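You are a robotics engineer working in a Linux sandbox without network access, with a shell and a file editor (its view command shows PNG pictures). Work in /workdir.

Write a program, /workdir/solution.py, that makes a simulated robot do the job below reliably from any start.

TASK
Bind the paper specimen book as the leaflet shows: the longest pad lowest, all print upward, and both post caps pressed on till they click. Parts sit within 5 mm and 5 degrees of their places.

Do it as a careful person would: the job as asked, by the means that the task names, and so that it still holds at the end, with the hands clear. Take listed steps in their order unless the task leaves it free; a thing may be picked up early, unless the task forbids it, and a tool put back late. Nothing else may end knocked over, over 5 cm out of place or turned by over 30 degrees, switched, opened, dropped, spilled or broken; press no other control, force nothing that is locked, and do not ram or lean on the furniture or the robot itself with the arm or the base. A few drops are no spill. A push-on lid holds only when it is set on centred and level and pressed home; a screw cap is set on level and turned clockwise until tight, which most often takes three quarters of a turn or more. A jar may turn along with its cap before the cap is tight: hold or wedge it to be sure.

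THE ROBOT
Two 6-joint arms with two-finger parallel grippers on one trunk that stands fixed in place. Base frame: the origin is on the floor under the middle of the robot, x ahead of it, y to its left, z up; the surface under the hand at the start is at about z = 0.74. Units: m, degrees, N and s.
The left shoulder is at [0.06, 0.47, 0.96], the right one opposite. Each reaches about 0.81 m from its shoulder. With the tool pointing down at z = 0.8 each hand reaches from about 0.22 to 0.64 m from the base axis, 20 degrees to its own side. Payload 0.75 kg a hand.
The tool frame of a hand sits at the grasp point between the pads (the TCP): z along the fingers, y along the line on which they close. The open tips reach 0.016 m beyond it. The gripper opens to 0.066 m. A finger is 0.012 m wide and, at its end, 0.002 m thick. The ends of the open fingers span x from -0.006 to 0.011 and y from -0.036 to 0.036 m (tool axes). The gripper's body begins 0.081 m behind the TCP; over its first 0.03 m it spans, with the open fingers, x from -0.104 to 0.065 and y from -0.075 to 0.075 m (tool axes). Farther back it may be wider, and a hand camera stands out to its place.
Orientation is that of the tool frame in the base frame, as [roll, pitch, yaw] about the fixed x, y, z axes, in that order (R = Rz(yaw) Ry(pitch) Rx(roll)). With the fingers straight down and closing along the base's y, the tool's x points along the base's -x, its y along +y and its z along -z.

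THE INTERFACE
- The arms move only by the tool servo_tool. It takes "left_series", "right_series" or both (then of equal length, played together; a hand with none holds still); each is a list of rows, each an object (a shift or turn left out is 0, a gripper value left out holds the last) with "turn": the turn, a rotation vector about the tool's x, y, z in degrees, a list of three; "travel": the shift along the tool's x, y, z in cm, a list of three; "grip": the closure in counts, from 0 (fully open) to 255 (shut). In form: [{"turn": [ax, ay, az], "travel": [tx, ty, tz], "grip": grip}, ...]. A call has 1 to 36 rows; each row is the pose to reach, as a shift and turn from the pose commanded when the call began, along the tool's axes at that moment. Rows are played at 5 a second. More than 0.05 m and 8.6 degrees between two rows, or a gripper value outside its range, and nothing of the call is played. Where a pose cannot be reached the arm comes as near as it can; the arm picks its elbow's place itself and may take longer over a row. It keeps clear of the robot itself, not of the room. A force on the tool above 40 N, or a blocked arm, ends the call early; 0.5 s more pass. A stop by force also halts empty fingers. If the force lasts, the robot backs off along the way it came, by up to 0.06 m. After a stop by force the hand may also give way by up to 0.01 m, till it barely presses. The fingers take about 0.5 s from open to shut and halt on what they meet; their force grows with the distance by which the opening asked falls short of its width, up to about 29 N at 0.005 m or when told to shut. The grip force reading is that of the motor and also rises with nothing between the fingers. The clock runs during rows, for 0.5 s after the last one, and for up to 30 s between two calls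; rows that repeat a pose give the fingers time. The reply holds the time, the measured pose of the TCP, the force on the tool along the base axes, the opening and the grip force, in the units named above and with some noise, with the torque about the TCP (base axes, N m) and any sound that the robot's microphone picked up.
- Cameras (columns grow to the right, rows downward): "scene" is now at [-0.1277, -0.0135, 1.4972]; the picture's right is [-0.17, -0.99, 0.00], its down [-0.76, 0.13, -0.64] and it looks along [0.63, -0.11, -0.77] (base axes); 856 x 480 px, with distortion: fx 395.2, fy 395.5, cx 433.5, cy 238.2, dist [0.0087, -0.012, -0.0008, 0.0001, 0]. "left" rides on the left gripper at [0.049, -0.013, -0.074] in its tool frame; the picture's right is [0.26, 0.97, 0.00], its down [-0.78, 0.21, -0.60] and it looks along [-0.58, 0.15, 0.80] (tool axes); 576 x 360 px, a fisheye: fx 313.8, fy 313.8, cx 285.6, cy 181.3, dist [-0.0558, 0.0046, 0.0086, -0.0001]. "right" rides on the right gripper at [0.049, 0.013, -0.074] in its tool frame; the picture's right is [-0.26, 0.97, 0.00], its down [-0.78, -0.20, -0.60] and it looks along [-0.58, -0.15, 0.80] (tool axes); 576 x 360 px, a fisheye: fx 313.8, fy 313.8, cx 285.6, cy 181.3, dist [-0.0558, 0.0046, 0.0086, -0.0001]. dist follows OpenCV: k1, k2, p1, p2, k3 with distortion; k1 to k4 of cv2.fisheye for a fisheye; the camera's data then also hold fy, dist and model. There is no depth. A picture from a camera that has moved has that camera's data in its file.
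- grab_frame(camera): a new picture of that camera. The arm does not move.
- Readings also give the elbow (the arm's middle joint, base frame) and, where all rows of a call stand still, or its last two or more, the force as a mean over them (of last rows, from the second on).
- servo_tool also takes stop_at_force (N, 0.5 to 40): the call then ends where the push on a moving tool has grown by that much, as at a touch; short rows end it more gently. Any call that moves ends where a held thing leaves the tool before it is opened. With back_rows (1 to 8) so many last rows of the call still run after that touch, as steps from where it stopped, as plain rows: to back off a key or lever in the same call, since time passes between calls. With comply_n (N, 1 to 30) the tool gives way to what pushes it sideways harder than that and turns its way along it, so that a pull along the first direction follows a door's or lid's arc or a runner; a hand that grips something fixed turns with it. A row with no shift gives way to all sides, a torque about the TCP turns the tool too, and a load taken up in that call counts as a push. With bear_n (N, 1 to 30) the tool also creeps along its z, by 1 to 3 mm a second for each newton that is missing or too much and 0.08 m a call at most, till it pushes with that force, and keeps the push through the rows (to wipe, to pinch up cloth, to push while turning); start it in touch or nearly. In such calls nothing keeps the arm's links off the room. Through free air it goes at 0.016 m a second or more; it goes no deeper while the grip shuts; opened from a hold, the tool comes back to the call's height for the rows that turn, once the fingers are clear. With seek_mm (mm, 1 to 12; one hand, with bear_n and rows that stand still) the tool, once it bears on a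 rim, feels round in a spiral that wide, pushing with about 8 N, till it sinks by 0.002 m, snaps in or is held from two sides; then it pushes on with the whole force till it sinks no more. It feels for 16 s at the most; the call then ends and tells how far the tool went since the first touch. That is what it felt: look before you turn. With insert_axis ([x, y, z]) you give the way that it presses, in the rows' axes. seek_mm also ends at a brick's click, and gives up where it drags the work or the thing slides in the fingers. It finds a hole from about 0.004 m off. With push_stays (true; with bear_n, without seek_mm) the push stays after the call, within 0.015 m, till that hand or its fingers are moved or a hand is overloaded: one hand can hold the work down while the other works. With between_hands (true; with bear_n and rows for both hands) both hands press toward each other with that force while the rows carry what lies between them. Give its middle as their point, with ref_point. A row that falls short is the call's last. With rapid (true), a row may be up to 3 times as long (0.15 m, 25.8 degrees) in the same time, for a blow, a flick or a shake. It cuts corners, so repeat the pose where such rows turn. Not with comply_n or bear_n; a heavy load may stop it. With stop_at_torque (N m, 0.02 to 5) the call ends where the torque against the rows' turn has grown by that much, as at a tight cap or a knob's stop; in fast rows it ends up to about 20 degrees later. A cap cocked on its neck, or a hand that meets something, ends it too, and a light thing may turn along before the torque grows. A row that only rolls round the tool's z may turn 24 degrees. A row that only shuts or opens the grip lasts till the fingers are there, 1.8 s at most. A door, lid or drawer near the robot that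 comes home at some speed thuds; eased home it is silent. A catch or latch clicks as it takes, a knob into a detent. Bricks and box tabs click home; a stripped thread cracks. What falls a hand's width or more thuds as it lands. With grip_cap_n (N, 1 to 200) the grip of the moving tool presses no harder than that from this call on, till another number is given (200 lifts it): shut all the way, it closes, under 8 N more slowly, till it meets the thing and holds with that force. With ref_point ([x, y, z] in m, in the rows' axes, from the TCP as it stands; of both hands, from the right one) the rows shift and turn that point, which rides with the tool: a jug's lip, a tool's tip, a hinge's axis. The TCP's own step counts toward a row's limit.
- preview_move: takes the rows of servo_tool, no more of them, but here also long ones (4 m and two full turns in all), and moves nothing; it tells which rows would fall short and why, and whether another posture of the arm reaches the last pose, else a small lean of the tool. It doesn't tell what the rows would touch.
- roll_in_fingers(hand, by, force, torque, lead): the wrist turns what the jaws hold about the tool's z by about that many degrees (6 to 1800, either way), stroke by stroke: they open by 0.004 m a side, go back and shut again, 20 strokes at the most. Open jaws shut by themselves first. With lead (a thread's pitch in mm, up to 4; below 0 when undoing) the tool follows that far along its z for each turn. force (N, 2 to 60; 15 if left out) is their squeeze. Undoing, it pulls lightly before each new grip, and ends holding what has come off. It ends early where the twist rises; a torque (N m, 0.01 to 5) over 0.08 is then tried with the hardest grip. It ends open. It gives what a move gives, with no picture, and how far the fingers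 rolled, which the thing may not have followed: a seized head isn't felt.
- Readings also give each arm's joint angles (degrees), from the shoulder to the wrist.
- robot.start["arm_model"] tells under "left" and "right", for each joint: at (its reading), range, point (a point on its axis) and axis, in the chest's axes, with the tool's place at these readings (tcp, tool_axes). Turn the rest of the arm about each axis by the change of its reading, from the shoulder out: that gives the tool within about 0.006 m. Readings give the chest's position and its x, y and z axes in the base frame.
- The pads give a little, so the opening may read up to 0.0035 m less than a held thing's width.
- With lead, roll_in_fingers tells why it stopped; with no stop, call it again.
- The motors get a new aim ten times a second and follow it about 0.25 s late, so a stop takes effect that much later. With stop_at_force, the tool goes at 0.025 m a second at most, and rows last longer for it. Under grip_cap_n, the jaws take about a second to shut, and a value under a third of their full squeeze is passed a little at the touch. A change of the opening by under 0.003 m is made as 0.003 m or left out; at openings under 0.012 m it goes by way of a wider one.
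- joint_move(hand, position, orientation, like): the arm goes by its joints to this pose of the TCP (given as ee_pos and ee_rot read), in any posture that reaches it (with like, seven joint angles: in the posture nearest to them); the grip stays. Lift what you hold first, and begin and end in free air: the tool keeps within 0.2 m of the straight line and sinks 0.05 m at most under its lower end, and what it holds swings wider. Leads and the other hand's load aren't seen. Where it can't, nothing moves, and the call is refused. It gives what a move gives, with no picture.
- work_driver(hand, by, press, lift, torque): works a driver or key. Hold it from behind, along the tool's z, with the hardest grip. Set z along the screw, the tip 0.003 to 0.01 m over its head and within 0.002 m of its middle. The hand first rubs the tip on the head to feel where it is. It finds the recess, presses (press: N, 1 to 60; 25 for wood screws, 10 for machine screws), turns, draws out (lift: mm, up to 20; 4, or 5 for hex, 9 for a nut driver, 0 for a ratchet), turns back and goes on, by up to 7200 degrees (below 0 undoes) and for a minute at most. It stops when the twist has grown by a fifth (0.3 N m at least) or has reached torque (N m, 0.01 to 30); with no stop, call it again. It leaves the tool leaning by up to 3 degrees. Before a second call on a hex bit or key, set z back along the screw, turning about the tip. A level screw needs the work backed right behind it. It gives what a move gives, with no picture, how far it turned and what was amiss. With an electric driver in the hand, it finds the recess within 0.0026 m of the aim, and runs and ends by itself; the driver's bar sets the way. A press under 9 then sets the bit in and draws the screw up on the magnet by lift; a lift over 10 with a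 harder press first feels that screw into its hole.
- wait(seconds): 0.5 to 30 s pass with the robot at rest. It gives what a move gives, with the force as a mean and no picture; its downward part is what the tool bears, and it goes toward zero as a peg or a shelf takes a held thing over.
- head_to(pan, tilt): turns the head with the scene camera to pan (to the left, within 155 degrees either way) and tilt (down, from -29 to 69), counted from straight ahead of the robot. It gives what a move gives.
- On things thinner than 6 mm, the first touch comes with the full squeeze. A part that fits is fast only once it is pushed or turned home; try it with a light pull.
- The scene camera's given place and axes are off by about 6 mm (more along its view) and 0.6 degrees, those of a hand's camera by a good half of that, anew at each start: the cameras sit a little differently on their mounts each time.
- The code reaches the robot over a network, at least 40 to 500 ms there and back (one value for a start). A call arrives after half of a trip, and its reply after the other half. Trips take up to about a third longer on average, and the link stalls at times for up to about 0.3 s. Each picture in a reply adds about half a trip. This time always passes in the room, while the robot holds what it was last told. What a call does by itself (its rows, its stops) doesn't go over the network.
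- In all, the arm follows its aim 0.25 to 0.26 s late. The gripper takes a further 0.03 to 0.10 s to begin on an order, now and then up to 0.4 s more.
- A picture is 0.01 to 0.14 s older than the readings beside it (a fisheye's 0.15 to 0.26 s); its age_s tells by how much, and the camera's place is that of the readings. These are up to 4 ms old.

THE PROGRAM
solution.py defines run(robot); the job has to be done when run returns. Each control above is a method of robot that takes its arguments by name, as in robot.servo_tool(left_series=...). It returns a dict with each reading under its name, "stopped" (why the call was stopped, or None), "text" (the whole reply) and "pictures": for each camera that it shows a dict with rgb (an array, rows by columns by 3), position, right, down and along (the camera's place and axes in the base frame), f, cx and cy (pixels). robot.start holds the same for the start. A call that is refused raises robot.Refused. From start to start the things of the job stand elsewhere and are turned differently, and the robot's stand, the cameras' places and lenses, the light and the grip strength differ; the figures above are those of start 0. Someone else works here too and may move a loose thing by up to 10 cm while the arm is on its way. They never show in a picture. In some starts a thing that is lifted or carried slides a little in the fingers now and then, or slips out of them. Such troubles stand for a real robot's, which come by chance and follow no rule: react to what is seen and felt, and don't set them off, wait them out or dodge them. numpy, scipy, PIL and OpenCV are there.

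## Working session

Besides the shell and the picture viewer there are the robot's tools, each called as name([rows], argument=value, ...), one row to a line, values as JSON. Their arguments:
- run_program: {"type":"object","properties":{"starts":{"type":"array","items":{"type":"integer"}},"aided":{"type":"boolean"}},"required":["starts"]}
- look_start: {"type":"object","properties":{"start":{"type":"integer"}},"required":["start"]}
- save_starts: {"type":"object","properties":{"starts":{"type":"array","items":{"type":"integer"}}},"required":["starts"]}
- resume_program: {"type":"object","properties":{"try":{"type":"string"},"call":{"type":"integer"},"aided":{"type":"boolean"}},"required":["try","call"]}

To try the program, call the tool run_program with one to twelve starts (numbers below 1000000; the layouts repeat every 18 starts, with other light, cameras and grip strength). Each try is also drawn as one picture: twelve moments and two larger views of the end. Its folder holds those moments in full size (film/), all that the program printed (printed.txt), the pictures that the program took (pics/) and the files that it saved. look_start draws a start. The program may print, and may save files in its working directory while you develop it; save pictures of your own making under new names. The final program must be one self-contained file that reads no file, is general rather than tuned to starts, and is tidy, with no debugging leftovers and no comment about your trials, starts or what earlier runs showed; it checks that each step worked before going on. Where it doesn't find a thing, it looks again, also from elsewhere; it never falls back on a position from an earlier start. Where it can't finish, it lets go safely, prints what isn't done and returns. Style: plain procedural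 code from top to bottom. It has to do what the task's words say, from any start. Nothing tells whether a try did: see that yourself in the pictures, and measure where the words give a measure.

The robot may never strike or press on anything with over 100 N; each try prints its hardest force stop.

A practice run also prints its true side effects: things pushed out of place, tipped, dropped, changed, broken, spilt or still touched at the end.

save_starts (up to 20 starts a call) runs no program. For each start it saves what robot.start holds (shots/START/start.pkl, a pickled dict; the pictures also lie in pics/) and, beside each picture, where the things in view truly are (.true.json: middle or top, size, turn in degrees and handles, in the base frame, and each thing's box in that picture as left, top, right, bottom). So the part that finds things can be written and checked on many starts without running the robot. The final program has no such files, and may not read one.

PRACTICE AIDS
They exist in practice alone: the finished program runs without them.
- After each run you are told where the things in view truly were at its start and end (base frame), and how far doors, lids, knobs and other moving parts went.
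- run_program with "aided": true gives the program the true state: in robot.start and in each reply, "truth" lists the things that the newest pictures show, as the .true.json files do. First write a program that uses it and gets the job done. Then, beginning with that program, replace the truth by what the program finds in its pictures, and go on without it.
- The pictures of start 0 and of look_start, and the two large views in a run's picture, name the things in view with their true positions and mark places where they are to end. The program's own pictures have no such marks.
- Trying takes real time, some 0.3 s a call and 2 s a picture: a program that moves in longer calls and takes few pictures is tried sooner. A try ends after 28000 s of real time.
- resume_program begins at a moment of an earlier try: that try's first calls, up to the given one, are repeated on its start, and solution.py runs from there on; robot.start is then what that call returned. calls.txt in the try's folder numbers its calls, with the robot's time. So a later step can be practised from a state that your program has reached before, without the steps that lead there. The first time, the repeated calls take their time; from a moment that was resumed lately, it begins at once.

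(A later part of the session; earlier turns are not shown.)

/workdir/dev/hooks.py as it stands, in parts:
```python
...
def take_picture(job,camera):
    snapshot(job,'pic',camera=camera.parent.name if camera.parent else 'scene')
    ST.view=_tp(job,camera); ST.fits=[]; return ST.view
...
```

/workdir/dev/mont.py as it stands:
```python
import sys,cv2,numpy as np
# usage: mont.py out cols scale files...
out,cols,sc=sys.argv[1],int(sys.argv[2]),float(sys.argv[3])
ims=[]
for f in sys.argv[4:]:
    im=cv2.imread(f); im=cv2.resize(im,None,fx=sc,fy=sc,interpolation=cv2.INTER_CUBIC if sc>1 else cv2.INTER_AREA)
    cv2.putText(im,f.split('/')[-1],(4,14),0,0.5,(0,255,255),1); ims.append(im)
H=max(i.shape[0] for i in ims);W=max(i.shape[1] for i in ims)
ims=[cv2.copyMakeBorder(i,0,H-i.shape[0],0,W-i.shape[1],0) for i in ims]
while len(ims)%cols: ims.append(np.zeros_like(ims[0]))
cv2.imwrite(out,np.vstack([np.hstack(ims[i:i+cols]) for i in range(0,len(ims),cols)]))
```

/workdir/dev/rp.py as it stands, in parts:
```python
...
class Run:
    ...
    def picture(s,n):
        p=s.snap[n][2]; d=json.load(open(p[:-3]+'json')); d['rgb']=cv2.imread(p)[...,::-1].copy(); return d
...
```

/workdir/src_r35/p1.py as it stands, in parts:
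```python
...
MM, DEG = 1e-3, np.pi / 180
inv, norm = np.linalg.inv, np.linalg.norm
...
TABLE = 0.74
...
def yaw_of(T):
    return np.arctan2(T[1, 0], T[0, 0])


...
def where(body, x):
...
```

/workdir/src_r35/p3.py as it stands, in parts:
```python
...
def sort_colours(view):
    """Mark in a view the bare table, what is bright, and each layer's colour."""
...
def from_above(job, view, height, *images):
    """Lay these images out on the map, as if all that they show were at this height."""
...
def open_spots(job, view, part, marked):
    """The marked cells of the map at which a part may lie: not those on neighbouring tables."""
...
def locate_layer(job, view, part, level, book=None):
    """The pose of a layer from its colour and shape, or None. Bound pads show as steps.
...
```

```bash
cd /workdir && cat src/p4.py src/p5.py
```

```text
# ---------------------------------------------------------------- moving the arms

JOINT_LOW = np.array([-170, -60, 14, -170, 5, -173]) * DEG
JOINT_HIGH = np.array([170, 80.5, 160, 170, 124, 173]) * DEG
JOINT_STIFFNESS = 190  # N m per radian, of the shoulder and of the elbow
FINGERTIPS = np.array([TIP_X, 0, TIP_Z])


def readings_for(job, arm, T):
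    """The joint readings at which the tool truly is at T, or at each of an array of poses."""
    own = job.x[arm.slot]
    q = joints_for(arm, T @ inv(nudge(own[9:])))
    return q - joint_errors(q, own)


def leeway(q):
    """Degrees that the joints keep from their limits; the shoulder's count double."""
    return (np.minimum(q - JOINT_LOW, JOINT_HIGH - q) * (1, 2, 1, 1, 1, 1)).min(-1) / DEG


def joint_aims(arm, q, way):
    """The aims that overcome weight and friction, for joints that go this way or stay (0)."""
    radius = wrist_radius(q)
    weight = np.array([0, -2.91 * radius, -0.32, 0, 0, 0])
    friction = np.array([0.17, 0.3 + 1.85 * radius, 0.44, 0.1, 0.2, 0.3])
    return q + (weight + way * friction) * DEG + (arm.lag * [1 - way, 1 + way]).sum(0) / 2


def take_reply(job, arm, reply):
    note_pose(job, arm, read_pose(reply, arm.name))
    arm.opening, arm.load = reply[arm.name + "_opening"], reply[arm.name + "_contact_force"][2]
    arm.parked = False


def send(job, arm, aims):
    """Play these aims as rows, split up to keep within the limits on rows and calls."""
    poses, last = [], arm.aim
    for aim in aims:
        step = as_six(inv(last) @ aim)
        count = int(max(norm(step[:3]) / 0.045, norm(step[3:]) / (8 * DEG))) + 1
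        poses += [last @ nudge(step * (k + 1) / count) for k in range(count)]
        last = aim
    while poses:
        rows = []
        for aim in poses[:36]:
            step = as_six(inv(arm.aim) @ aim)
            if norm(step[3:]) > 150 * DEG:
                break
            rows.append({"travel": (100 * step[:3]).tolist(), "turn": (step[3:] / DEG).tolist(),
                         "grip": arm.grip})
        reply = command(job, "servo_tool", **{arm.name + "_series": rows})
        take_reply(job, arm, reply)
        arm.aim, poses = poses[len(rows) - 1], poses[len(rows):]
        if reply["stopped"]:
            arm.aim = forward(arm, arm.q)
            raise Setback(f"the {arm.name} arm was stopped: {reply['stopped']}")


def reset_aim(job, arm):
    """Make sure of the aim from which the rows count, by a move in the joints."""
    angles = Rotation.from_matrix(arm.aim[:3, :3]).as_euler("xyz", degrees=True)
    with suppress(Setback):
        take_reply(job, arm, command(job, "joint_move", hand=arm.name, orientation=angles.tolist(),
                                     position=arm.aim[:3, 3].tolist()))


def line(arm, start, end, step):
    """Poses along a straight line, turning the way that the wrist's range allows."""
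    first, last = joints_for(arm, start), joints_for(arm, end)
    turn = np.abs(last - first)[3:].max() + abs(last[0] - first[0])
    count = int(max(norm(end[:3, 3] - start[:3, 3]) / step, turn / (7.5 * DEG))) + 1
    return [pose(start[:3, 3] + share * (end[:3, 3] - start[:3, 3]),
                 forward(arm, first + share * (last - first))[:3, :3])
            for share in np.arange(1, count + 1) / count]


def follow(job, arm, readings):
    """Lead the joints through these readings and come to rest at the last."""
    if leeway(readings[-1]) < -2:
        raise Setback(f"the {arm.name} arm does not reach that far")
    aims, reached = [], arm.q
    for q in readings:
        turns = np.abs(q - reached) > np.array([0.15, 0.15, 0.15, 0.3, 0.2, 0.5]) * DEG
        arm.way = np.where(turns, np.sign(q - reached), arm.way)
        reached = np.where(turns, q, reached)
        aims.append(forward(arm, joint_aims(arm, q, arm.way)))
    send(job, arm, aims + aims[-1:] * 2)


def move(job, arm, T, step=0.015):
    follow(job, arm, readings_for(job, arm, np.array(line(arm, where(arm, job.x), T, step))))


def shoulder_turn(arm, point, drop):
    """The turn of the joints by which the shoulder alone lowers a point."""
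    return np.eye(6)[1] * drop / norm(point[:2] - arm.shoulder[:2])


def come_down(job, arm, T):
    """Stop just above T, each joint turning steadily one way, and learn how the joints lag."""
    end, top = (readings_for(job, arm, raised(T, height)) - shoulder_turn(arm, T[:3, 3], 5 * MM)
                for height in (0, 5 * MM))
    top -= np.where([0, 1, 1, 0, 1, 0], np.sign(end - top), 1) * DEG
    follow(job, arm, [top, top] + list(np.linspace(top, end, 7)))
    arm.lag += 0.4 * np.clip(end - arm.q, -0.6 * DEG, 0.6 * DEG) * [arm.way < 0, arm.way > 0]


def inch(job, arm, turn, extra=0.0):
    """Turn some joints a little, while friction holds the others."""
    q, arm.way = arm.q, np.zeros(6)
    still, going = joint_aims(arm, q, arm.way), joint_aims(arm, q + turn, np.sign(turn)) + extra
    aims = [still + share * (going - still) for share in (0.5, 0.7, 0.85, 1, 1)]
    send(job, arm, [forward(arm, aim) for aim in aims + [joint_aims(arm, q + turn, arm.way)]])


def dip(job, arm, spot, height):
    """Bring a spot of the tool to this height by the shoulder alone, or gently to a touch."""
    for _ in range(2):
        now = apply(where(arm, job.x), spot)
        if abs(now[2] - height) > 0.8 * MM:
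            turn = shoulder_turn(arm, now, now[2] - height)
            inch(job, arm, turn, 0.08 * DEG * np.sign(turn))


def land(job, arm, T, spot, within, beyond=0.0):
    """From just above, bring a spot of the tool to where it is at T, and on beyond that.

    Azimuth and wrist correct the place, and the shoulder alone makes the last of the way.
    """
    goal, extra, joints = apply(T, spot), np.zeros((2, 6)), np.eye(6)[[0, 4, 1]]
    for _ in range(8):
        q, now = arm.q, apply(where(arm, job.x), spot)
        J = np.array([apply(forward(arm, q + 1e-6 * axis) - forward(arm, q), spot) / 1e-6
                      for axis in joints]).T
        turns = np.linalg.solve(J, goal - now)[:2]
        errors = np.abs(turns) * norm(J[:, :2], axis=0)
        if norm(errors) < within:
            break
        if norm(errors) > 12 * MM:
            raise Setback(f"the {arm.name} arm does not follow its aim")
        turn = (turns * (errors > 0.6 * within)) @ joints[:2]
        ways = np.array([turn < 0, turn > 0])
        inch(job, arm, turn, (extra * ways).sum(0) - 0.04 * DEG * np.sign(turn) * joints[0])
        stuck = np.abs(arm.q - q) < 0.3 * np.abs(turn)
        extra += ways * (0.5 * (q + turn - arm.q) + 0.04 * DEG * np.sign(turn) * stuck)
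    dip(job, arm, spot, goal[2] - beyond)


def press_till_click(job, arm, limit):
    """Push down ever harder, up to a limit in N, and ease off again without springing back.

    Only the shoulder and the elbow are loaded, so that the fingers keep their place.
    """
    reach = norm(apply(forward(arm, arm.q), FINGERTIPS)[:2] - arm.shoulder[:2])
    levers = np.array([0, reach, reach - UPPER_ARM * np.sin(arm.q[1]), 0, 0, 0])
    for _ in range(12):
        if job.clicked or arm.load > limit - 1.5:
            break
        aim, more = joints_for(arm, arm.aim), min(7, limit - arm.load) * levers / JOINT_STIFFNESS
        send(job, arm, [forward(arm, aim + share * more) for share in (0.35, 0.7, 1, 1, 1)])
    arm.way = np.sign(levers)
    send(job, arm, [forward(arm, joint_aims(arm, arm.q, arm.way))] * 3)


def set_opening(job, arm, opening):
    arm.grip = int(round(255 * (1 - opening / FULL_OPENING)))
    send(job, arm, [arm.aim] * 5)


# ---------------------------------------------------------------- planning

HOVER = 0.075
BODY_POINTS = np.r_[lattice(np.linspace(-0.045, 0.065, 5), np.linspace(-0.075, 0.075, 7), [-0.081]),
                    lattice([-0.104, -0.075], np.linspace(-0.05, 0.05, 5), [-0.095])]


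def finger_points(width=FULL_OPENING):
    """Points on the fingers on their way from fully open to this width."""
    back = np.r_[0, 10, 20, 35, 50, 65, 80] * MM
    return np.concatenate([finger_corners(opening, sign, back, flare=0.48)
                           for opening in np.arange(FULL_OPENING, width - MM, -0.014)
                           for sign in (-1, 1)])


def obstacles(job, left_out=(), as_bound=()):
    """Maps of the heights that the fingers, and the body of the hand, have to keep above.

    Parts that are taken as bound get a margin, for the book may yet slide.
    """
    heights = leaflet_heights(job, np.dstack([MAP, np.full(MAP_SHAPE, TABLE)]))
    parts = [part for part in job.parts + [job.rest] if part.known and part not in left_out]
    boxes = [(raised(where(job.board, job.x), part.seat), part.low, part.high, 0.008)
             if part in as_bound else (where(part, job.x), part.low, part.high, 0)
             for part in parts]
    if job.board in parts:
        posts = np.array([POST_RADIUS, HOLE_Y + POST_RADIUS, POST_TOP])
        boxes.append((where(job.board, job.x), -posts, posts, 0))
    for T, low, high, margin in boxes:
        inside = cells_under(T, low, high, margin)
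        heights[inside] = np.maximum(heights[inside], T[2, 3] + high[2])
    near, far = (cv2.dilate(heights, cv2.getStructuringElement(cv2.MORPH_ELLIPSE, (size, size)))
                 for size in (5, 13))
    near[near <= TABLE], far = 0, far + 0.01
    near[MAP[..., 0] < STAND_FRONT] = far[MAP[..., 0] < STAND_FRONT] = STAND_TOP
    return Record(fingers=near, body=far)


def clear_of(heights, poses, points, margin=0.0):
    points = apply(poses, points)
    return (points[..., 2] > on_map(heights, points) + margin).all(1)


def ease(job, arm, part, tools, heights, above=HOVER):
    """The joints' leeway at these tool poses and above them; zero where the hand has no room."""
    fingers = finger_points(min((part.high - part.low)[:2]))
    room = np.maximum(0, np.minimum(leeway(readings_for(job, arm, tools)),
                                    leeway(readings_for(job, arm, raised(tools, above)))))
    for grid, points in ((heights.body, BODY_POINTS), (heights.fingers, fingers)):
        room[room > 0] *= clear_of(grid, tools[room > 0], points)
    return room


def new_grip(part, use, along, turn=0, pitch=0):
    """A place for the fingertips on a part: astride it, or on top of it to drag it."""
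    height = {"cap": 3 * MM, "bar": 1.5 * MM, "pad": 1.5 * MM}.get(part.kind, -2 * MM)
    if use == "drag" or part.on_book:
        height = part.high[2] * (1 if use == "drag" else 0.4)
    tool = pose((along, 0, height + 5.5 * MM * abs(np.sin(pitch * DEG))),
                pointing_down(turn * DEG, pitch * DEG)) @ pose(-FINGERTIPS)
    off_middle = abs(along - (part.low[0] + part.high[0]) / 2)
    return Record(use=use, tool=tool, turn=turn * DEG, key=(use, along, turn, pitch),
                  width=(part.high - part.low)[int(turn % 180 == 0)],
                  cost=abs(pitch + 5) / 25 + 30 * off_middle + 4 * (use == "drag"))


def grips_for(part, use):
    """All grips by which a part can be bound, carried or dragged."""
    middle, length = (part.low[0] + part.high[0]) / 2, part.high[0] - part.low[0]
    if use == "bind":
        if part.kind in ("cap", "bar"):
            return [new_grip(part, use, 0, turn)
                    for turn in range(0, 360, 30 if part.kind == "cap" else 180)]
        return [new_grip(part, use, 4 * MM + 0.1 * max(0, length - 0.1))]
    if use == "drag":
        end = max(0, length / 2 - 0.02)
        return [new_grip(part, use, middle + shift, turn, pitch) for shift in {0, -end, end}
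                for turn in range(0, 360, 30) for pitch in (-35, -20, 20, 35, 47)
                if part.kind not in ("cap", "cover") and not part.on_book]
    turns = range(0, 360, {"cap": 30, "bar": 90}.get(part.kind, 180))
    shifts = [0] if length < 0.05 else [0, -0.2 * length, 0.2 * length]
    return [new_grip(part, use, middle + shift, turn, pitch) for shift in shifts for turn in turns
            for pitch in (0, -18, 18, -35, 35, 47)
            if part.kind != "board" or (shift >= 0 and pitch * np.cos(turn * DEG) <= 0)]


def binding_ease(job, arm, boards, heights):
    """How freely an arm can work at the posts, for each of these poses of the board."""
    corners = [pose((x, y, z), pointing_down(0)) @ pose(-FINGERTIPS)
               for x, y, z in ((0.02, 0, 0.004), (0, -HOLE_Y, 0.06), (0, HOLE_Y, 0.06))]
    return np.min([ease(job, arm, job.board, boards @ tool, heights, 0.095 - tool[2, 3] + TIP_Z)
                   for tool in corners], 0)


def binders(job):
    """The arms that can work at the posts where the board now lies."""
    heights = obstacles(job, job.parts + [job.rest])
    return [arm for arm in job.arms if arm is job.board.binder
            or binding_ease(job, arm, where(job.board, job.x)[None], heights)[0] > 10]


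def strain(room):
    return 12 / np.maximum(room, 1e-3)


def usable_grips(job, part, use, arms, heights):
    """The arms and grips that get at a part where it lies, each with its cost."""
    if use == "drag" and part.bound and part is not job.top:
        return []
    grips, found = grips_for(part, use), []
    tools = where(part, job.x) @ np.array([grip.tool for grip in grips]).reshape(-1, 4, 4)
    for arm in arms:
        for grip, room in zip(grips, ease(job, arm, part, tools, heights)):
            failures = part.tries[arm.name, grip.key]
            if room > 3 and failures < 3:
                found.append((grip.cost + strain(room) + 2 * failures, arm, grip))
    return sorted(found, key=lambda option: option[0])


def work_left(job, part, places, heights):
    """A cost for what is still to do before a part can be bound from each of these places."""
    def best(use, arms):
        return np.max([ease(job, arm, part, places @ grip.tool, heights)
                       for arm in arms for grip in grips_for(part, use)
                       if use == "bind" or grip.key[2] % 90 == 0], 0)

    if part is job.board:
        arms = job.arms
        ready = np.max([binding_ease(job, arm, places, heights) for arm in arms], 0) - 14
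    else:
        arms = binders(job) or job.arms
        ready = best("bind", arms) - 7
    middles = apply(places, [(part.low + part.high) / 2])[:, 0]
    distance = np.min([norm(middles - arm.shoulder, axis=1) for arm in job.arms], 0)
    return np.min([strain(ready) * (1 + 3 * (part is job.board)),
                   10 + strain(best("carry", arms) - 7),
                   20 + strain(best("carry", job.arms) - 7), 40 * distance + 10], 0)


def free_places(job, part, heights, margin):
    """A sample of poses in which a part would lie on bare table, with a margin round it.

    The place where it now lies is free too, except for the cover, which may hide its rest.
    """
    own = cells_under(where(part, job.x), part.low, part.high, 0.015)
    rest = cells_under(where(job.rest, job.x), job.rest.low, job.rest.high, 0.005)
    free = job.table & ~own & ~rest if part.kind == "cover" else job.table | own
    free &= heights.fingers == 0
    places = lying(job.rng.uniform((0.24, -0.45, -np.pi), (0.62, 0.45, np.pi), (150000, 3)))
    for counts in ((2, 2), (4, 3), (18, 7)):
        places = places[on_map(free, apply(places, footprint(part, margin, counts))).all(1)]
    return places[:3000]


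def drag_places(job, part, heights):
    """A sample of poses to which a part can be slid in a straight line."""
    shifts = lying(job.rng.uniform((-0.1, -0.1, 0), (0.1, 0.1, 0), (600, 3)), 0)
    now = where(part, job.x)
    for share in np.linspace(0.3, 1, 8):
        points = apply(now, footprint(part, 2 * MM, (18, 7))) + share * shifts[:, None, :3, 3]
        shifts = shifts[((on_map(heights.fingers, points) == 0) & (points[..., 0] > 0.23)).all(1)]
    return shifts @ now


def going_with(job, part):
    """What does not count as an obstacle when this part is taken."""
    if part.bound:
        return [other for other in job.parts if other.bound]
    return [part, job.rest] if part.kind == "cover" else [part]


def plan_shift(job, part, aside=False, shunned=None):
    """The cost, arm, grip and place of the move that brings a part nearest to being bound.

    A part that is put aside keeps out of the middle, where things go from arm to arm.
    It also keeps off the shunned cells of the map.
    """
    heights, now, plans = obstacles(job, going_with(job, part)), where(part, job.x), []
    for use, margin, penalty in (("carry", 0.015, 0), ("carry", 0.004, 2), ("drag", 0, 0)):
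        options = usable_grips(job, part, use, job.arms, heights)
        if not options or any(plan[0] < 4 + penalty for plan in plans):
            continue
        places = (drag_places(job, part, heights) if use == "drag"
                  else free_places(job, part, heights, margin))
        if shunned is not None:
            places = places[~on_map(shunned, apply(places, footprint(part, 0))).any(1)]
        if len(places):
            way = apply(places - now, footprint(part, 0, (2, 2)))
            left = work_left(job, part, places, heights) + 5 * norm(way, axis=2).max(1) + penalty
            off_middle = np.abs(apply(places, footprint(part, 0, (5, 2)))[..., 1]).min(1)
            left += aside * 150 * np.maximum(0, 0.16 - off_middle)
            for cost, arm, grip in options[:24]:
                total = cost + left + strain(ease(job, arm, part, places @ grip.tool, heights) - 3)
                plans.append((total.min(), arm, grip, places[total.argmin()]))
    return min([plan for plan in plans if plan[0] < 100], key=lambda plan: plan[0], default=None)


def plan_clearing(job, part, loose, hemmed_in):
    """Make room round a part, or else in the middle. The book itself is moved last."""
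    T = where(part, job.x)
    target = (T[:3, 3] + (0.35, 0, TABLE)) / 2 if hemmed_in else (0.35, 0, 0)
    for other in sorted(loose, key=lambda other: norm(where(other, job.x)[:3, 3] - target)):
        plan = other is not part and other.kind != "cover" and plan_shift(job, other, aside=True)
        if plan and norm(plan[3][:3, 3] - where(other, job.x)[:3, 3]) > 0.08:
            return (other,) + plan[1:]
    without_book = obstacles(job, going_with(job, part) + going_with(job, job.board))
    if hemmed_in and not part.bound and usable_grips(job, part, "carry", job.arms, without_book):
        plan = plan_shift(job, job.board, shunned=cells_under(T, part.low, part.high, 0.05))
        if plan:
            return (job.board,) + plan[1:]
    part.known = False
    raise Setback(f"no arm gets at the {part.name}, which will be looked for again")


def plan_step(job):
    """The next thing to do: a part, an arm, a grip, and a place for it unless it is bound."""
    loose = [part for part in job.parts if not part.bound and part.known]
    part = loose[0] if binders(job) else job.board
    for later in loose[1:] if part is not job.board else ():
        in_turn = obstacles(job, [later], job.parts[:job.parts.index(later)])
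        if later.on_book or not usable_grips(job, later, "carry", job.arms, in_turn) and (
                usable_grips(job, later, "carry", job.arms, obstacles(job, [later]))):
            plan = plan_shift(job, later, aside=True)
            if plan:
                return (later,) + plan[1:]
    heights = obstacles(job, going_with(job, part))
    if part is not job.board:
        for _, arm, grip in usable_grips(job, part, "bind", binders(job), heights):
            return part, arm, grip, None
    plan = plan_shift(job, part)
    if plan and work_left(job, part, plan[3][None], heights)[0] < max(
            9, work_left(job, part, where(part, job.x)[None], heights)[0] - 1):
        return (part,) + plan[1:]
    return plan_clearing(job, part, loose, hemmed_in=plan is None)


def lifted(job, arm, T, level):
    """T, raised towards this level as far as the arm reaches."""
    options = np.array([raised(T, h) for h in np.linspace(0, max(0, level - T[2, 3]), 12)])
    return options[np.flatnonzero(np.r_[True, leeway(readings_for(job, arm, options[1:])) > 1])[-1]]


def plan_route(job, arm, goal):
    """The lowest clear way up, across and down, turning nearer to the shoulder if need be."""
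    start, heights, points = where(arm, job.x), obstacles(job, [arm.held]), finger_points()
    if arm.held:
        points = np.r_[points, apply(inv(start) @ where(arm.held, job.x), footprint(arm.held, 0))]
    for level in np.arange(0.845, 1.0, 0.025):
        first, last = lifted(job, arm, start, level), lifted(job, arm, goal, level)
        ends = joints_for(arm, np.array([first, last]))
        azimuth = ends[:, 0].mean()
        for radius in (0, 0.48, 0.4, 0.32):
            spot = np.r_[arm.shoulder[:2] + radius * spin_about(2, azimuth)[:2, 0], level]
            turning = [pose(spot, pointing_down(azimuth - spin)) for spin in ends[:, 5] if radius]
            stops = [first] + turning + [last]
            way = np.concatenate([line(arm, a, b, 0.03 if arm.held else 0.04)
                                  for a, b in zip(stops, stops[1:])])
            if (clear_of(heights.body, way, points, 0.012).all()
                    and clear_of(heights.body, way, BODY_POINTS, 0.01).all()
                    and leeway(readings_for(job, arm, way)).min() > -1):
                return np.concatenate([line(arm, start, first, 0.015), way,
                                       line(arm, last, goal, 0.02)])
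    raise Setback(f"the {arm.name} arm has no clear way")


def travel(job, arm, goal):
    if arm.parked:
        reset_aim(job, arm)
    follow(job, arm, readings_for(job, arm, plan_route(job, arm, goal)))
```

```bash
cd /workdir && cat dev/lib.py dev/dbg.py dev/hooks.py | head -150; sed -n 1,400p runs/035_start154/log.txt | awk 'NR>0' | grep -n "^2[5-9][0-9]\|^30[0-9]" | cut -c1-260 | head -70
```

```text
import glob,pickle,json,sys,time
src=''.join(open(f).read() for f in sorted(glob.glob('/workdir/src/p?.py')))
open('/tmp/_all.py','w').write(src)
exec(compile(src,'/tmp/_all.py','exec'))
exec(open('/workdir/dev/dbg.py').read())
np.set_printoptions(precision=2,suppress=True,linewidth=200)
TRUE_NAME={'back board':'back board','front cover':'front cover','spine bar':'spine bar',**{c+' pad':c+' paper pad' for c in 'green pink blue yellow orange white'.split()}}
def true_poses(job,things):
    out={}
    for part in job.parts:
        c=[t for t in things if t['name']==TRUE_NAME.get(part.name,'post cap')]
        if part.kind=='cap':
            if part.known: c=sorted(c,key=lambda t:norm(np.array(t['centre'])-where(part,job.x)[:3,3]))
            else: c=c[part.name[0]=='s':]
        if c:
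            t=c[0]; T=flat(*t['centre'][:2],t['foot_top_z'][0],t['yaw']*DEG); out[part.name]=T@pose((-(part.low[0]+part.high[0])/2,0,0))
    return out
def drawn(job,view,finds=(),s=2):
    im=cv2.resize(view.picture['rgb'][...,::-1],None,fx=s,fy=s,interpolation=cv2.INTER_CUBIC); eye=where(view.camera,job.x)
    px=lambda u:tuple(np.round(np.clip((u+.5)*s-.5,-99,9999)).astype(int))
    for b in [p for p in job.parts if p.known]+([view.camera.parent.fingers] if view.camera.parent and view.camera.parent.grip==0 else []):
        g=predict_edges(view,job.x,b)
        for u in g.pixels[visible_edges(job,view,job.x,b,g)]: cv2.circle(im,px(u),1,(0,0,255),-1)
    cs,_=cv2.findContours(cv2.resize(np.uint8(view.clear<.5),None,fx=s,fy=s),cv2.RETR_LIST,cv2.CHAIN_APPROX_SIMPLE); cv2.drawContours(im,cs,-1,(255,0,255),1)
    for f in finds:
        for u in f.pixels[f.good]: cv2.circle(im,px(u),1,(0,255,0),-1)
    return im

# ======== dev hooks
import pickle, zlib, time, traceback, os
np.set_printoptions(precision=2,suppress=True,linewidth=220)
LOG=open('log.txt','w'); ST=Record(n=0,clock=0,truth=None,depth=0,fits=[],view=None,replies=[]); SNAP=open('snap.pkl','wb')
def log(*a): print(f'[{ST.n:3d} {ST.clock:6.1f}]','  '*ST.depth,*a,file=LOG,flush=True)
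def six(T): return np.round(as_six(T)/spread(1,1),1)
def xyy(T): return f'({T[0,3]:.3f},{T[1,3]:.3f},{T[2,3]:.4f},{yaw_of(T)/DEG:.0f})'
class Proxy:
    def __init__(s,r): s.r=r; s.start=r.start; s.Refused=r.Refused
    def __getattr__(s,name):
        def call(**k):
            ST.n+=1
            try: r=getattr(s.r,name)(**k)
            except s.Refused as e: log('REFUSED',name,e); raise
            if name!='grab_frame': ST.last=r
            ST.clock=r.get('clock',ST.clock)
            if r.get('truth') is not None and name=='grab_frame': ST.truth=r['truth']
            ST.replies.append((ST.n,name,k,{a:b for a,b in r.items() if a!='pictures'}))
            t=r.get('text',''); extra=[l for l in t.split('\n') if l.strip() and not l.startswith(('left','right','clock','chest','head pan','stops so'))]
            if any(w in t.lower() for w in ('heard','click','thud','sound','short','stopp','slid','left the','crack','block')): log('TEXT',' | '.join(extra)[:300])
            return r
        return call
import io
class Pk(pickle.Pickler):
    def reducer_override(s,o): return (SimpleNamespace,(),o.__dict__) if type(o) is Record else NotImplemented
def dumps(o): b=io.BytesIO(); Pk(b).dump(o); return b.getvalue()
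def snapshot(job,tag,**more):
    d={k:v for k,v in vars(job).items() if k!='robot'}
    pickle.dump((ST.n,tag,more,zlib.compress(dumps(d),1)),SNAP); SNAP.flush()
def short(a):
    if isinstance(a,Record): return getattr(a,'name',None) or str(tuple(round(float(k),3) if isinstance(k,float) else k for k in getattr(a,'key',())))
    if isinstance(a,np.ndarray) and a.shape==(4,4): return xyy(a)
    return str(round(a,4) if isinstance(a,float) else a)[:30]
def traced(name,after=None):
    f=globals()[name]
    def g(job,*a,**k):
        log(name,*[short(v) for v in a]); ST.depth+=1; t=time.process_time()
        try:
            r=f(job,*a,**k)
            if after: after(job,r,*a,**k)
            return r
        except Setback as e:
            if not hasattr(e,'said'): e.said=1; log('SETBACK',e)
            raise
        finally: ST.depth-=1
    globals()[name]=g
def truth_of(job,part):
    ts=[t for t in ST.truth or [] if t['name']==TRUE_NAME.get(part.name,'post cap')]
    if not ts: return ''
    T=where(part,job.x); c=apply(T,(part.low+part.high)/2); t=min(ts,key=lambda t:norm(np.array(t['centre'])[:2]-c[:2]))
    d=(c-t['centre'])/MM
    if part.kind=='board': d[2]=(T[2,3]-t['foot_top_z'][0])/MM
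    return f" err{np.round(d,1)} yaw{(yaw_of(T)/DEG-t['yaw']+180)%360-180:.0f} ttilt{t['tilt']}"
_tp=take_picture
def take_picture(job,camera):
    snapshot(job,'pic',camera=camera.parent.name if camera.parent else 'scene')
    ST.view=_tp(job,camera); ST.fits=[]; return ST.view
_mb=match_body
def match_body(job,view,body,**k):
    f=_mb(job,view,body,**k); ST.fits.append((body,f)); return f
_look=look
def look(job,arm,*wanted):
    try: return _look(job,arm,*wanted)
    finally:
        cv2.imwrite(f'd{ST.n:03d}.jpg',drawn(job,ST.view,[f for _,f in ST.fits if f],1.5),[1,85])
        log('look',' '.join(('*' if b in wanted else '')+b.name.split()[0][:5]+':'+('--' if f is None else '/'.join('.' if np.isnan(support(f,*k)) else f'{support(f,*k)*9.49:.0f}' for k in ([SIDE],[HEAD],[TAIL,PRINT],[HOLE],[POST]))) for b,f in ST.fits),
            *[truth_of(job,p) for p in wanted])
        if arm.held:
            g=inv(where(arm,job.x)@pose(FINGERTIPS,pointing_down(0)))@where(arm.held,job.x)
            log('     held',six(g),'in book',six(in_book(job,arm.held)) if norm(in_book(job,arm.held)[:3,3])<.13 else '')
_send=send
def send(job,arm,aims):
    o=getattr(ST,'pushing',0)
    try: _send(job,arm,aims)
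    finally:
        if VERBOSE or o or abs(ST.last[arm.name+'_contact_force'][2])>10: log('  .',len(aims),xyy(where(arm,job.x)@pose(FINGERTIPS)),'F',ST.last[arm.name+'_contact_force'],'op',arm.opening,o or '')
VERBOSE=False
_ptc=press_till_click
def press_till_click(job,arm,limit):
    ST.pushing=f'push{limit}'
    try: _ptc(job,arm,limit)
    finally: ST.pushing=0
def after_survey(job,r):
    cv2.imwrite(f'd{ST.n:03d}.jpg',drawn(job,ST.view,[],1.5),[1,85])
    log('found',' '.join(p.name.split()[0][:5]+(':?' if not p.known else truth_of(job,p).split(' ttilt')[0].replace(' err','')) for p in job.parts if not p.bound or p is job.board))
def after_land(job,r,arm,T,spot,within,beyond=0): log('landed',np.round((apply(where(arm,job.x),spot)-apply(T,spot))/MM,1),'rot',six(inv(T)@where(arm,job.x))[3:],'F',ST.last[arm.name+'_contact_force'])
def after_open(job,r,arm,o): log('opening',arm.opening,ST.last[arm.name+'_finger_force'])
def after_plan(job,r): log('PLAN',*[short(v) for v in r])
def after_cal(job,r,arm): log('cal',job.x[arm.slot[:9]]/DEG,np.sqrt(np.diag(job.P)[arm.slot[:9]])/DEG)
for n,a in dict(survey=after_survey,plan_step=after_plan,calibrate=after_cal,search=None,take=None,put_down=None,drag=None,thread=None,fit_cap=None,press_home=None,view_book=None,match_anew=None,recover=None,land=after_land,set_opening=after_open,come_down=None,reach_for=None).items(): traced(n,a)
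_run=run
def run(robot):
    try: _run(Proxy(robot))
    except Exception: log(traceback.format_exc()); raise
    finally: log('END cpu',round(time.process_time())); pickle.dump(ST.replies,open('replies.pkl','wb'))
_la=look_around
def look_around(job,arm):
    n=_la(job,arm); cv2.imwrite(f'd{ST.n:03d}.jpg',drawn(job,ST.view,[],1.5),[1,85]); log('look_around',xyy(where(arm,job.x)),n); return n
```

```bash
cd /workdir && awk '{n=substr($0,2,3)+0; if(n>=250 && n<=310) print}' runs/035_start154/log.txt | cut -c1-220 | head -80; ls runs/035_start154/d2[6-9]*.jpg
```

```text
[250  561.7]      opening 0.0661 0.0
[252  563.9]    look finge:8/./././. *white:9/9/9/9/8 spine:9/9/9/9/. orang:./7/8/./.  err[-2.4  0.4  0.1] yaw1 ttilt0
[253  568.9]  survey
[254  568.9]    found back[-1.6  1.1  0.7] yaw1 front[-4.8 -1.8 -3.4] yaw-1 spine[-2.7 -0.3 -0.3] yaw-179 first[-9.1  1.9  0. ] yaw70 secon[-7.7  0.3  0. ] yaw62
[254  568.9]  plan_step
[254  568.9]    PLAN front cover left ('carry', 0.031, 0, 0) (0.319,0.061,0.7400,-81)
[254  568.9]  take left front cover ('carry', 0.031, 0, 0)
[254  568.9]    reach_for left front cover ('carry', 0.031, 0, 0)
[257  578.0]      look finge:9/./././. *front:9/9/9/9/. white:9/./9/./.  err[-1.8  0.4 -0.2] yaw0 ttilt0
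[259  580.7]      look finge:9/./././. *front:9/9/9/9/. white:9/./9/./.  err[-2.   0.4  0. ] yaw0 ttilt0
[260  584.2]    land left (0.353,0.151,0.7655,84) [0.01 0.   0.02] 0.0015 0.0
[262  588.3]      landed [-0.7  0.4  0.2] rot [0.3 0.2 0.2] F [-5.4, 5.4, -1.4]
[262  588.3]    set_opening left 0
[263  590.3]      opening 0.0547 32.3
[264  592.4]  put_down left (0.319,0.061,0.7400,-81)
[265  594.9]    TEXT stopped in row 6 (left hand): the held thing left the tool; the commanded pose is now the measured one
[265  594.9]    SETBACK the left arm was stopped: stopped in row 6 (left hand): the held thing left the tool; the commanded pose is now the measured one
[265  594.9]  recover left
[265  594.9]    set_opening left 0.066
[266  597.1]      opening 0.0657 0.0
[266  597.1]    set_opening left 0.066
[267  599.0]      opening 0.0657 0.0
[269  602.6]  recover right
[270  607.0]  survey
[271  607.0]    found back[-1.5  0.9  0.7] yaw1 front:? spine[-2.7 -0.4 -0.3] yaw-179 first[-9.1  1.9  0. ] yaw70 secon[-7.7  0.3  0. ] yaw62
[271  607.0]  search front cover
[275  618.6]  plan_step
[275  618.6]    PLAN front cover left ('bind', 0.004, 0, 0) None
[275  618.6]  take left front cover ('bind', 0.004, 0, 0)
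[275  618.6]    reach_for left front cover ('bind', 0.004, 0, 0)
[278  625.9]      match_anew () front cover
[278  625.9]      look finge:9/./././. *front:-- *front:-- *front:-- *front:-- *front:-- *front:-- *front:-- *front:--  err[ 99.6 -27.7  40.6] yaw115 ttilt0
[278  625.9]      SETBACK the front cover is not where it was
[278  625.9]  recover left
[278  625.9]    set_opening left 0.066
[279  628.8]      opening 0.0657 0.1
[281  632.3]  recover right
[282  638.0]  survey
[283  638.0]    found back[-1.5  0.9  0.7] yaw1 front:? spine[-2.7 -0.4 -0.3] yaw-179 first[-9.1  1.9  0. ] yaw70 secon[-7.7  0.3  0. ] yaw62
[283  638.0]  search front cover
[287  649.7]  plan_step
[287  649.7]    PLAN front cover left ('bind', 0.004, 0, 0) None
[287  649.7]  take left front cover ('bind', 0.004, 0, 0)
[287  649.7]    reach_for left front cover ('bind', 0.004, 0, 0)
[290  657.0]      match_anew () front cover
[290  657.0]      look finge:9/./././. *front:-- *front:-- *front:-- *front:-- *front:-- *front:-- *front:-- *front:--  err[103.3 -23.5  40.6] yaw115 ttilt0
[290  657.0]      SETBACK the front cover is not where it was
[290  657.0]  recover left
[290  657.0]    set_opening left 0.066
[291  659.8]      opening 0.0657 0.1
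[293  663.6]  recover right
[294  669.3]  survey
[295  669.3]    found back[-1.5  0.9  0.7] yaw1 front:? spine[-2.7 -0.4 -0.3] yaw-179 first[-9.1  1.9  0. ] yaw70 secon[-7.7  0.3  0. ] yaw62
[295  669.3]  search front cover
[299  681.0]  plan_step
[299  681.0]    PLAN front cover left ('bind', 0.004, 0, 0) None
[299  681.0]  take left front cover ('bind', 0.004, 0, 0)
[299  681.0]    reach_for left front cover ('bind', 0.004, 0, 0)
[302  688.0]      match_anew () front cover
[302  688.0]      look finge:9/./././. *front:-- *front:-- *front:-- *front:-- *front:-- *front:-- *front:-- *front:--  err[112.8 -22.   40.6] yaw109 ttilt0
[302  688.0]      SETBACK the front cover is not where it was
[302  688.0]  recover left
[302  688.0]    set_opening left 0.066
[303  690.9]      opening 0.0657 0.1
[305  694.5]  recover right
[306  700.0]  survey
[307  700.0]    found back[-1.5  0.9  0.7] yaw1 front:? spine[-2.7 -0.4 -0.3] yaw-179 first[-9.1  1.9  0. ] yaw70 secon[-7.7  0.3  0. ] yaw62
[307  700.0]  search front cover
runs/035_start154/d271.jpg
runs/035_start154/d278.jpg
runs/035_start154/d283.jpg
runs/035_start154/d290.jpg
runs/035_start154/d295.jpg
```

```bash
cd /workdir && export OMP_NUM_THREADS=1 OPENBLAS_NUM_THREADS=1 && cat > /tmp/a.py <<'EOF'
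exec(open('/workdir/dev/rp.py').read())
r=Run('35:154')
print(sorted(k for k in r.snap if 265<k<300))
job,cam=r.job(271)
view=take_picture(job,cam); sort_colours(view)
cover=job.parts[7]
print('rest',job.rest.known,where(job.rest,job.x)[:3,3])
for known in (True,False):
    job.rest.known=known
    own,bare,shown=from_above(job,view,TABLE+.006+.003,view.marks[cover.name],view.bare&~view.bright,True)
    s=open_spots(job,view,cover,own>.5); print(known,len(s),(norm(s[:,:2]-(.349,.155),axis=1)<.02).sum())
    T=locate_layer(job,view,cover,TABLE+.006); print(None if T is None else (T[:3,3],yaw_of(T)/DEG))
job.rest.known=True
cv2.imwrite('/tmp/s1.png',cv2.resize(view.picture['rgb'][120:400,200:600,::-1],None,fx=2.5,fy=2.5))
n=sorted(k for k in r.snap if k>271)[0]
job,cam=r.job(n); view=take_picture(job,cam); sort_colours(view)
cv2.imwrite('/tmp/s2.png',cv2.resize(view.picture['rgb'][...,::-1],None,fx=1.7,fy=1.7))
for known in (True,False):
    job.rest.known=known
    T=locate_layer(job,view,cover,TABLE+.006); print(None if T is None else (T[:3,3],yaw_of(T)/DEG))
EOF
python /tmp/a.py && python dev/mont.py /tmp/m.png 1 1 /tmp/s1.png /tmp/s2.png
```

```text
[271, 274, 278, 283, 286, 290, 295, 298]
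rest True [0.36 0.19 0.75]
True 689 7
None
False 1192 144
(array([0.35, 0.19, 0.75]), np.float64(-96.9611403181299))
None
(array([0.35, 0.19, 0.75]), np.float64(-96.99381665265476))
```

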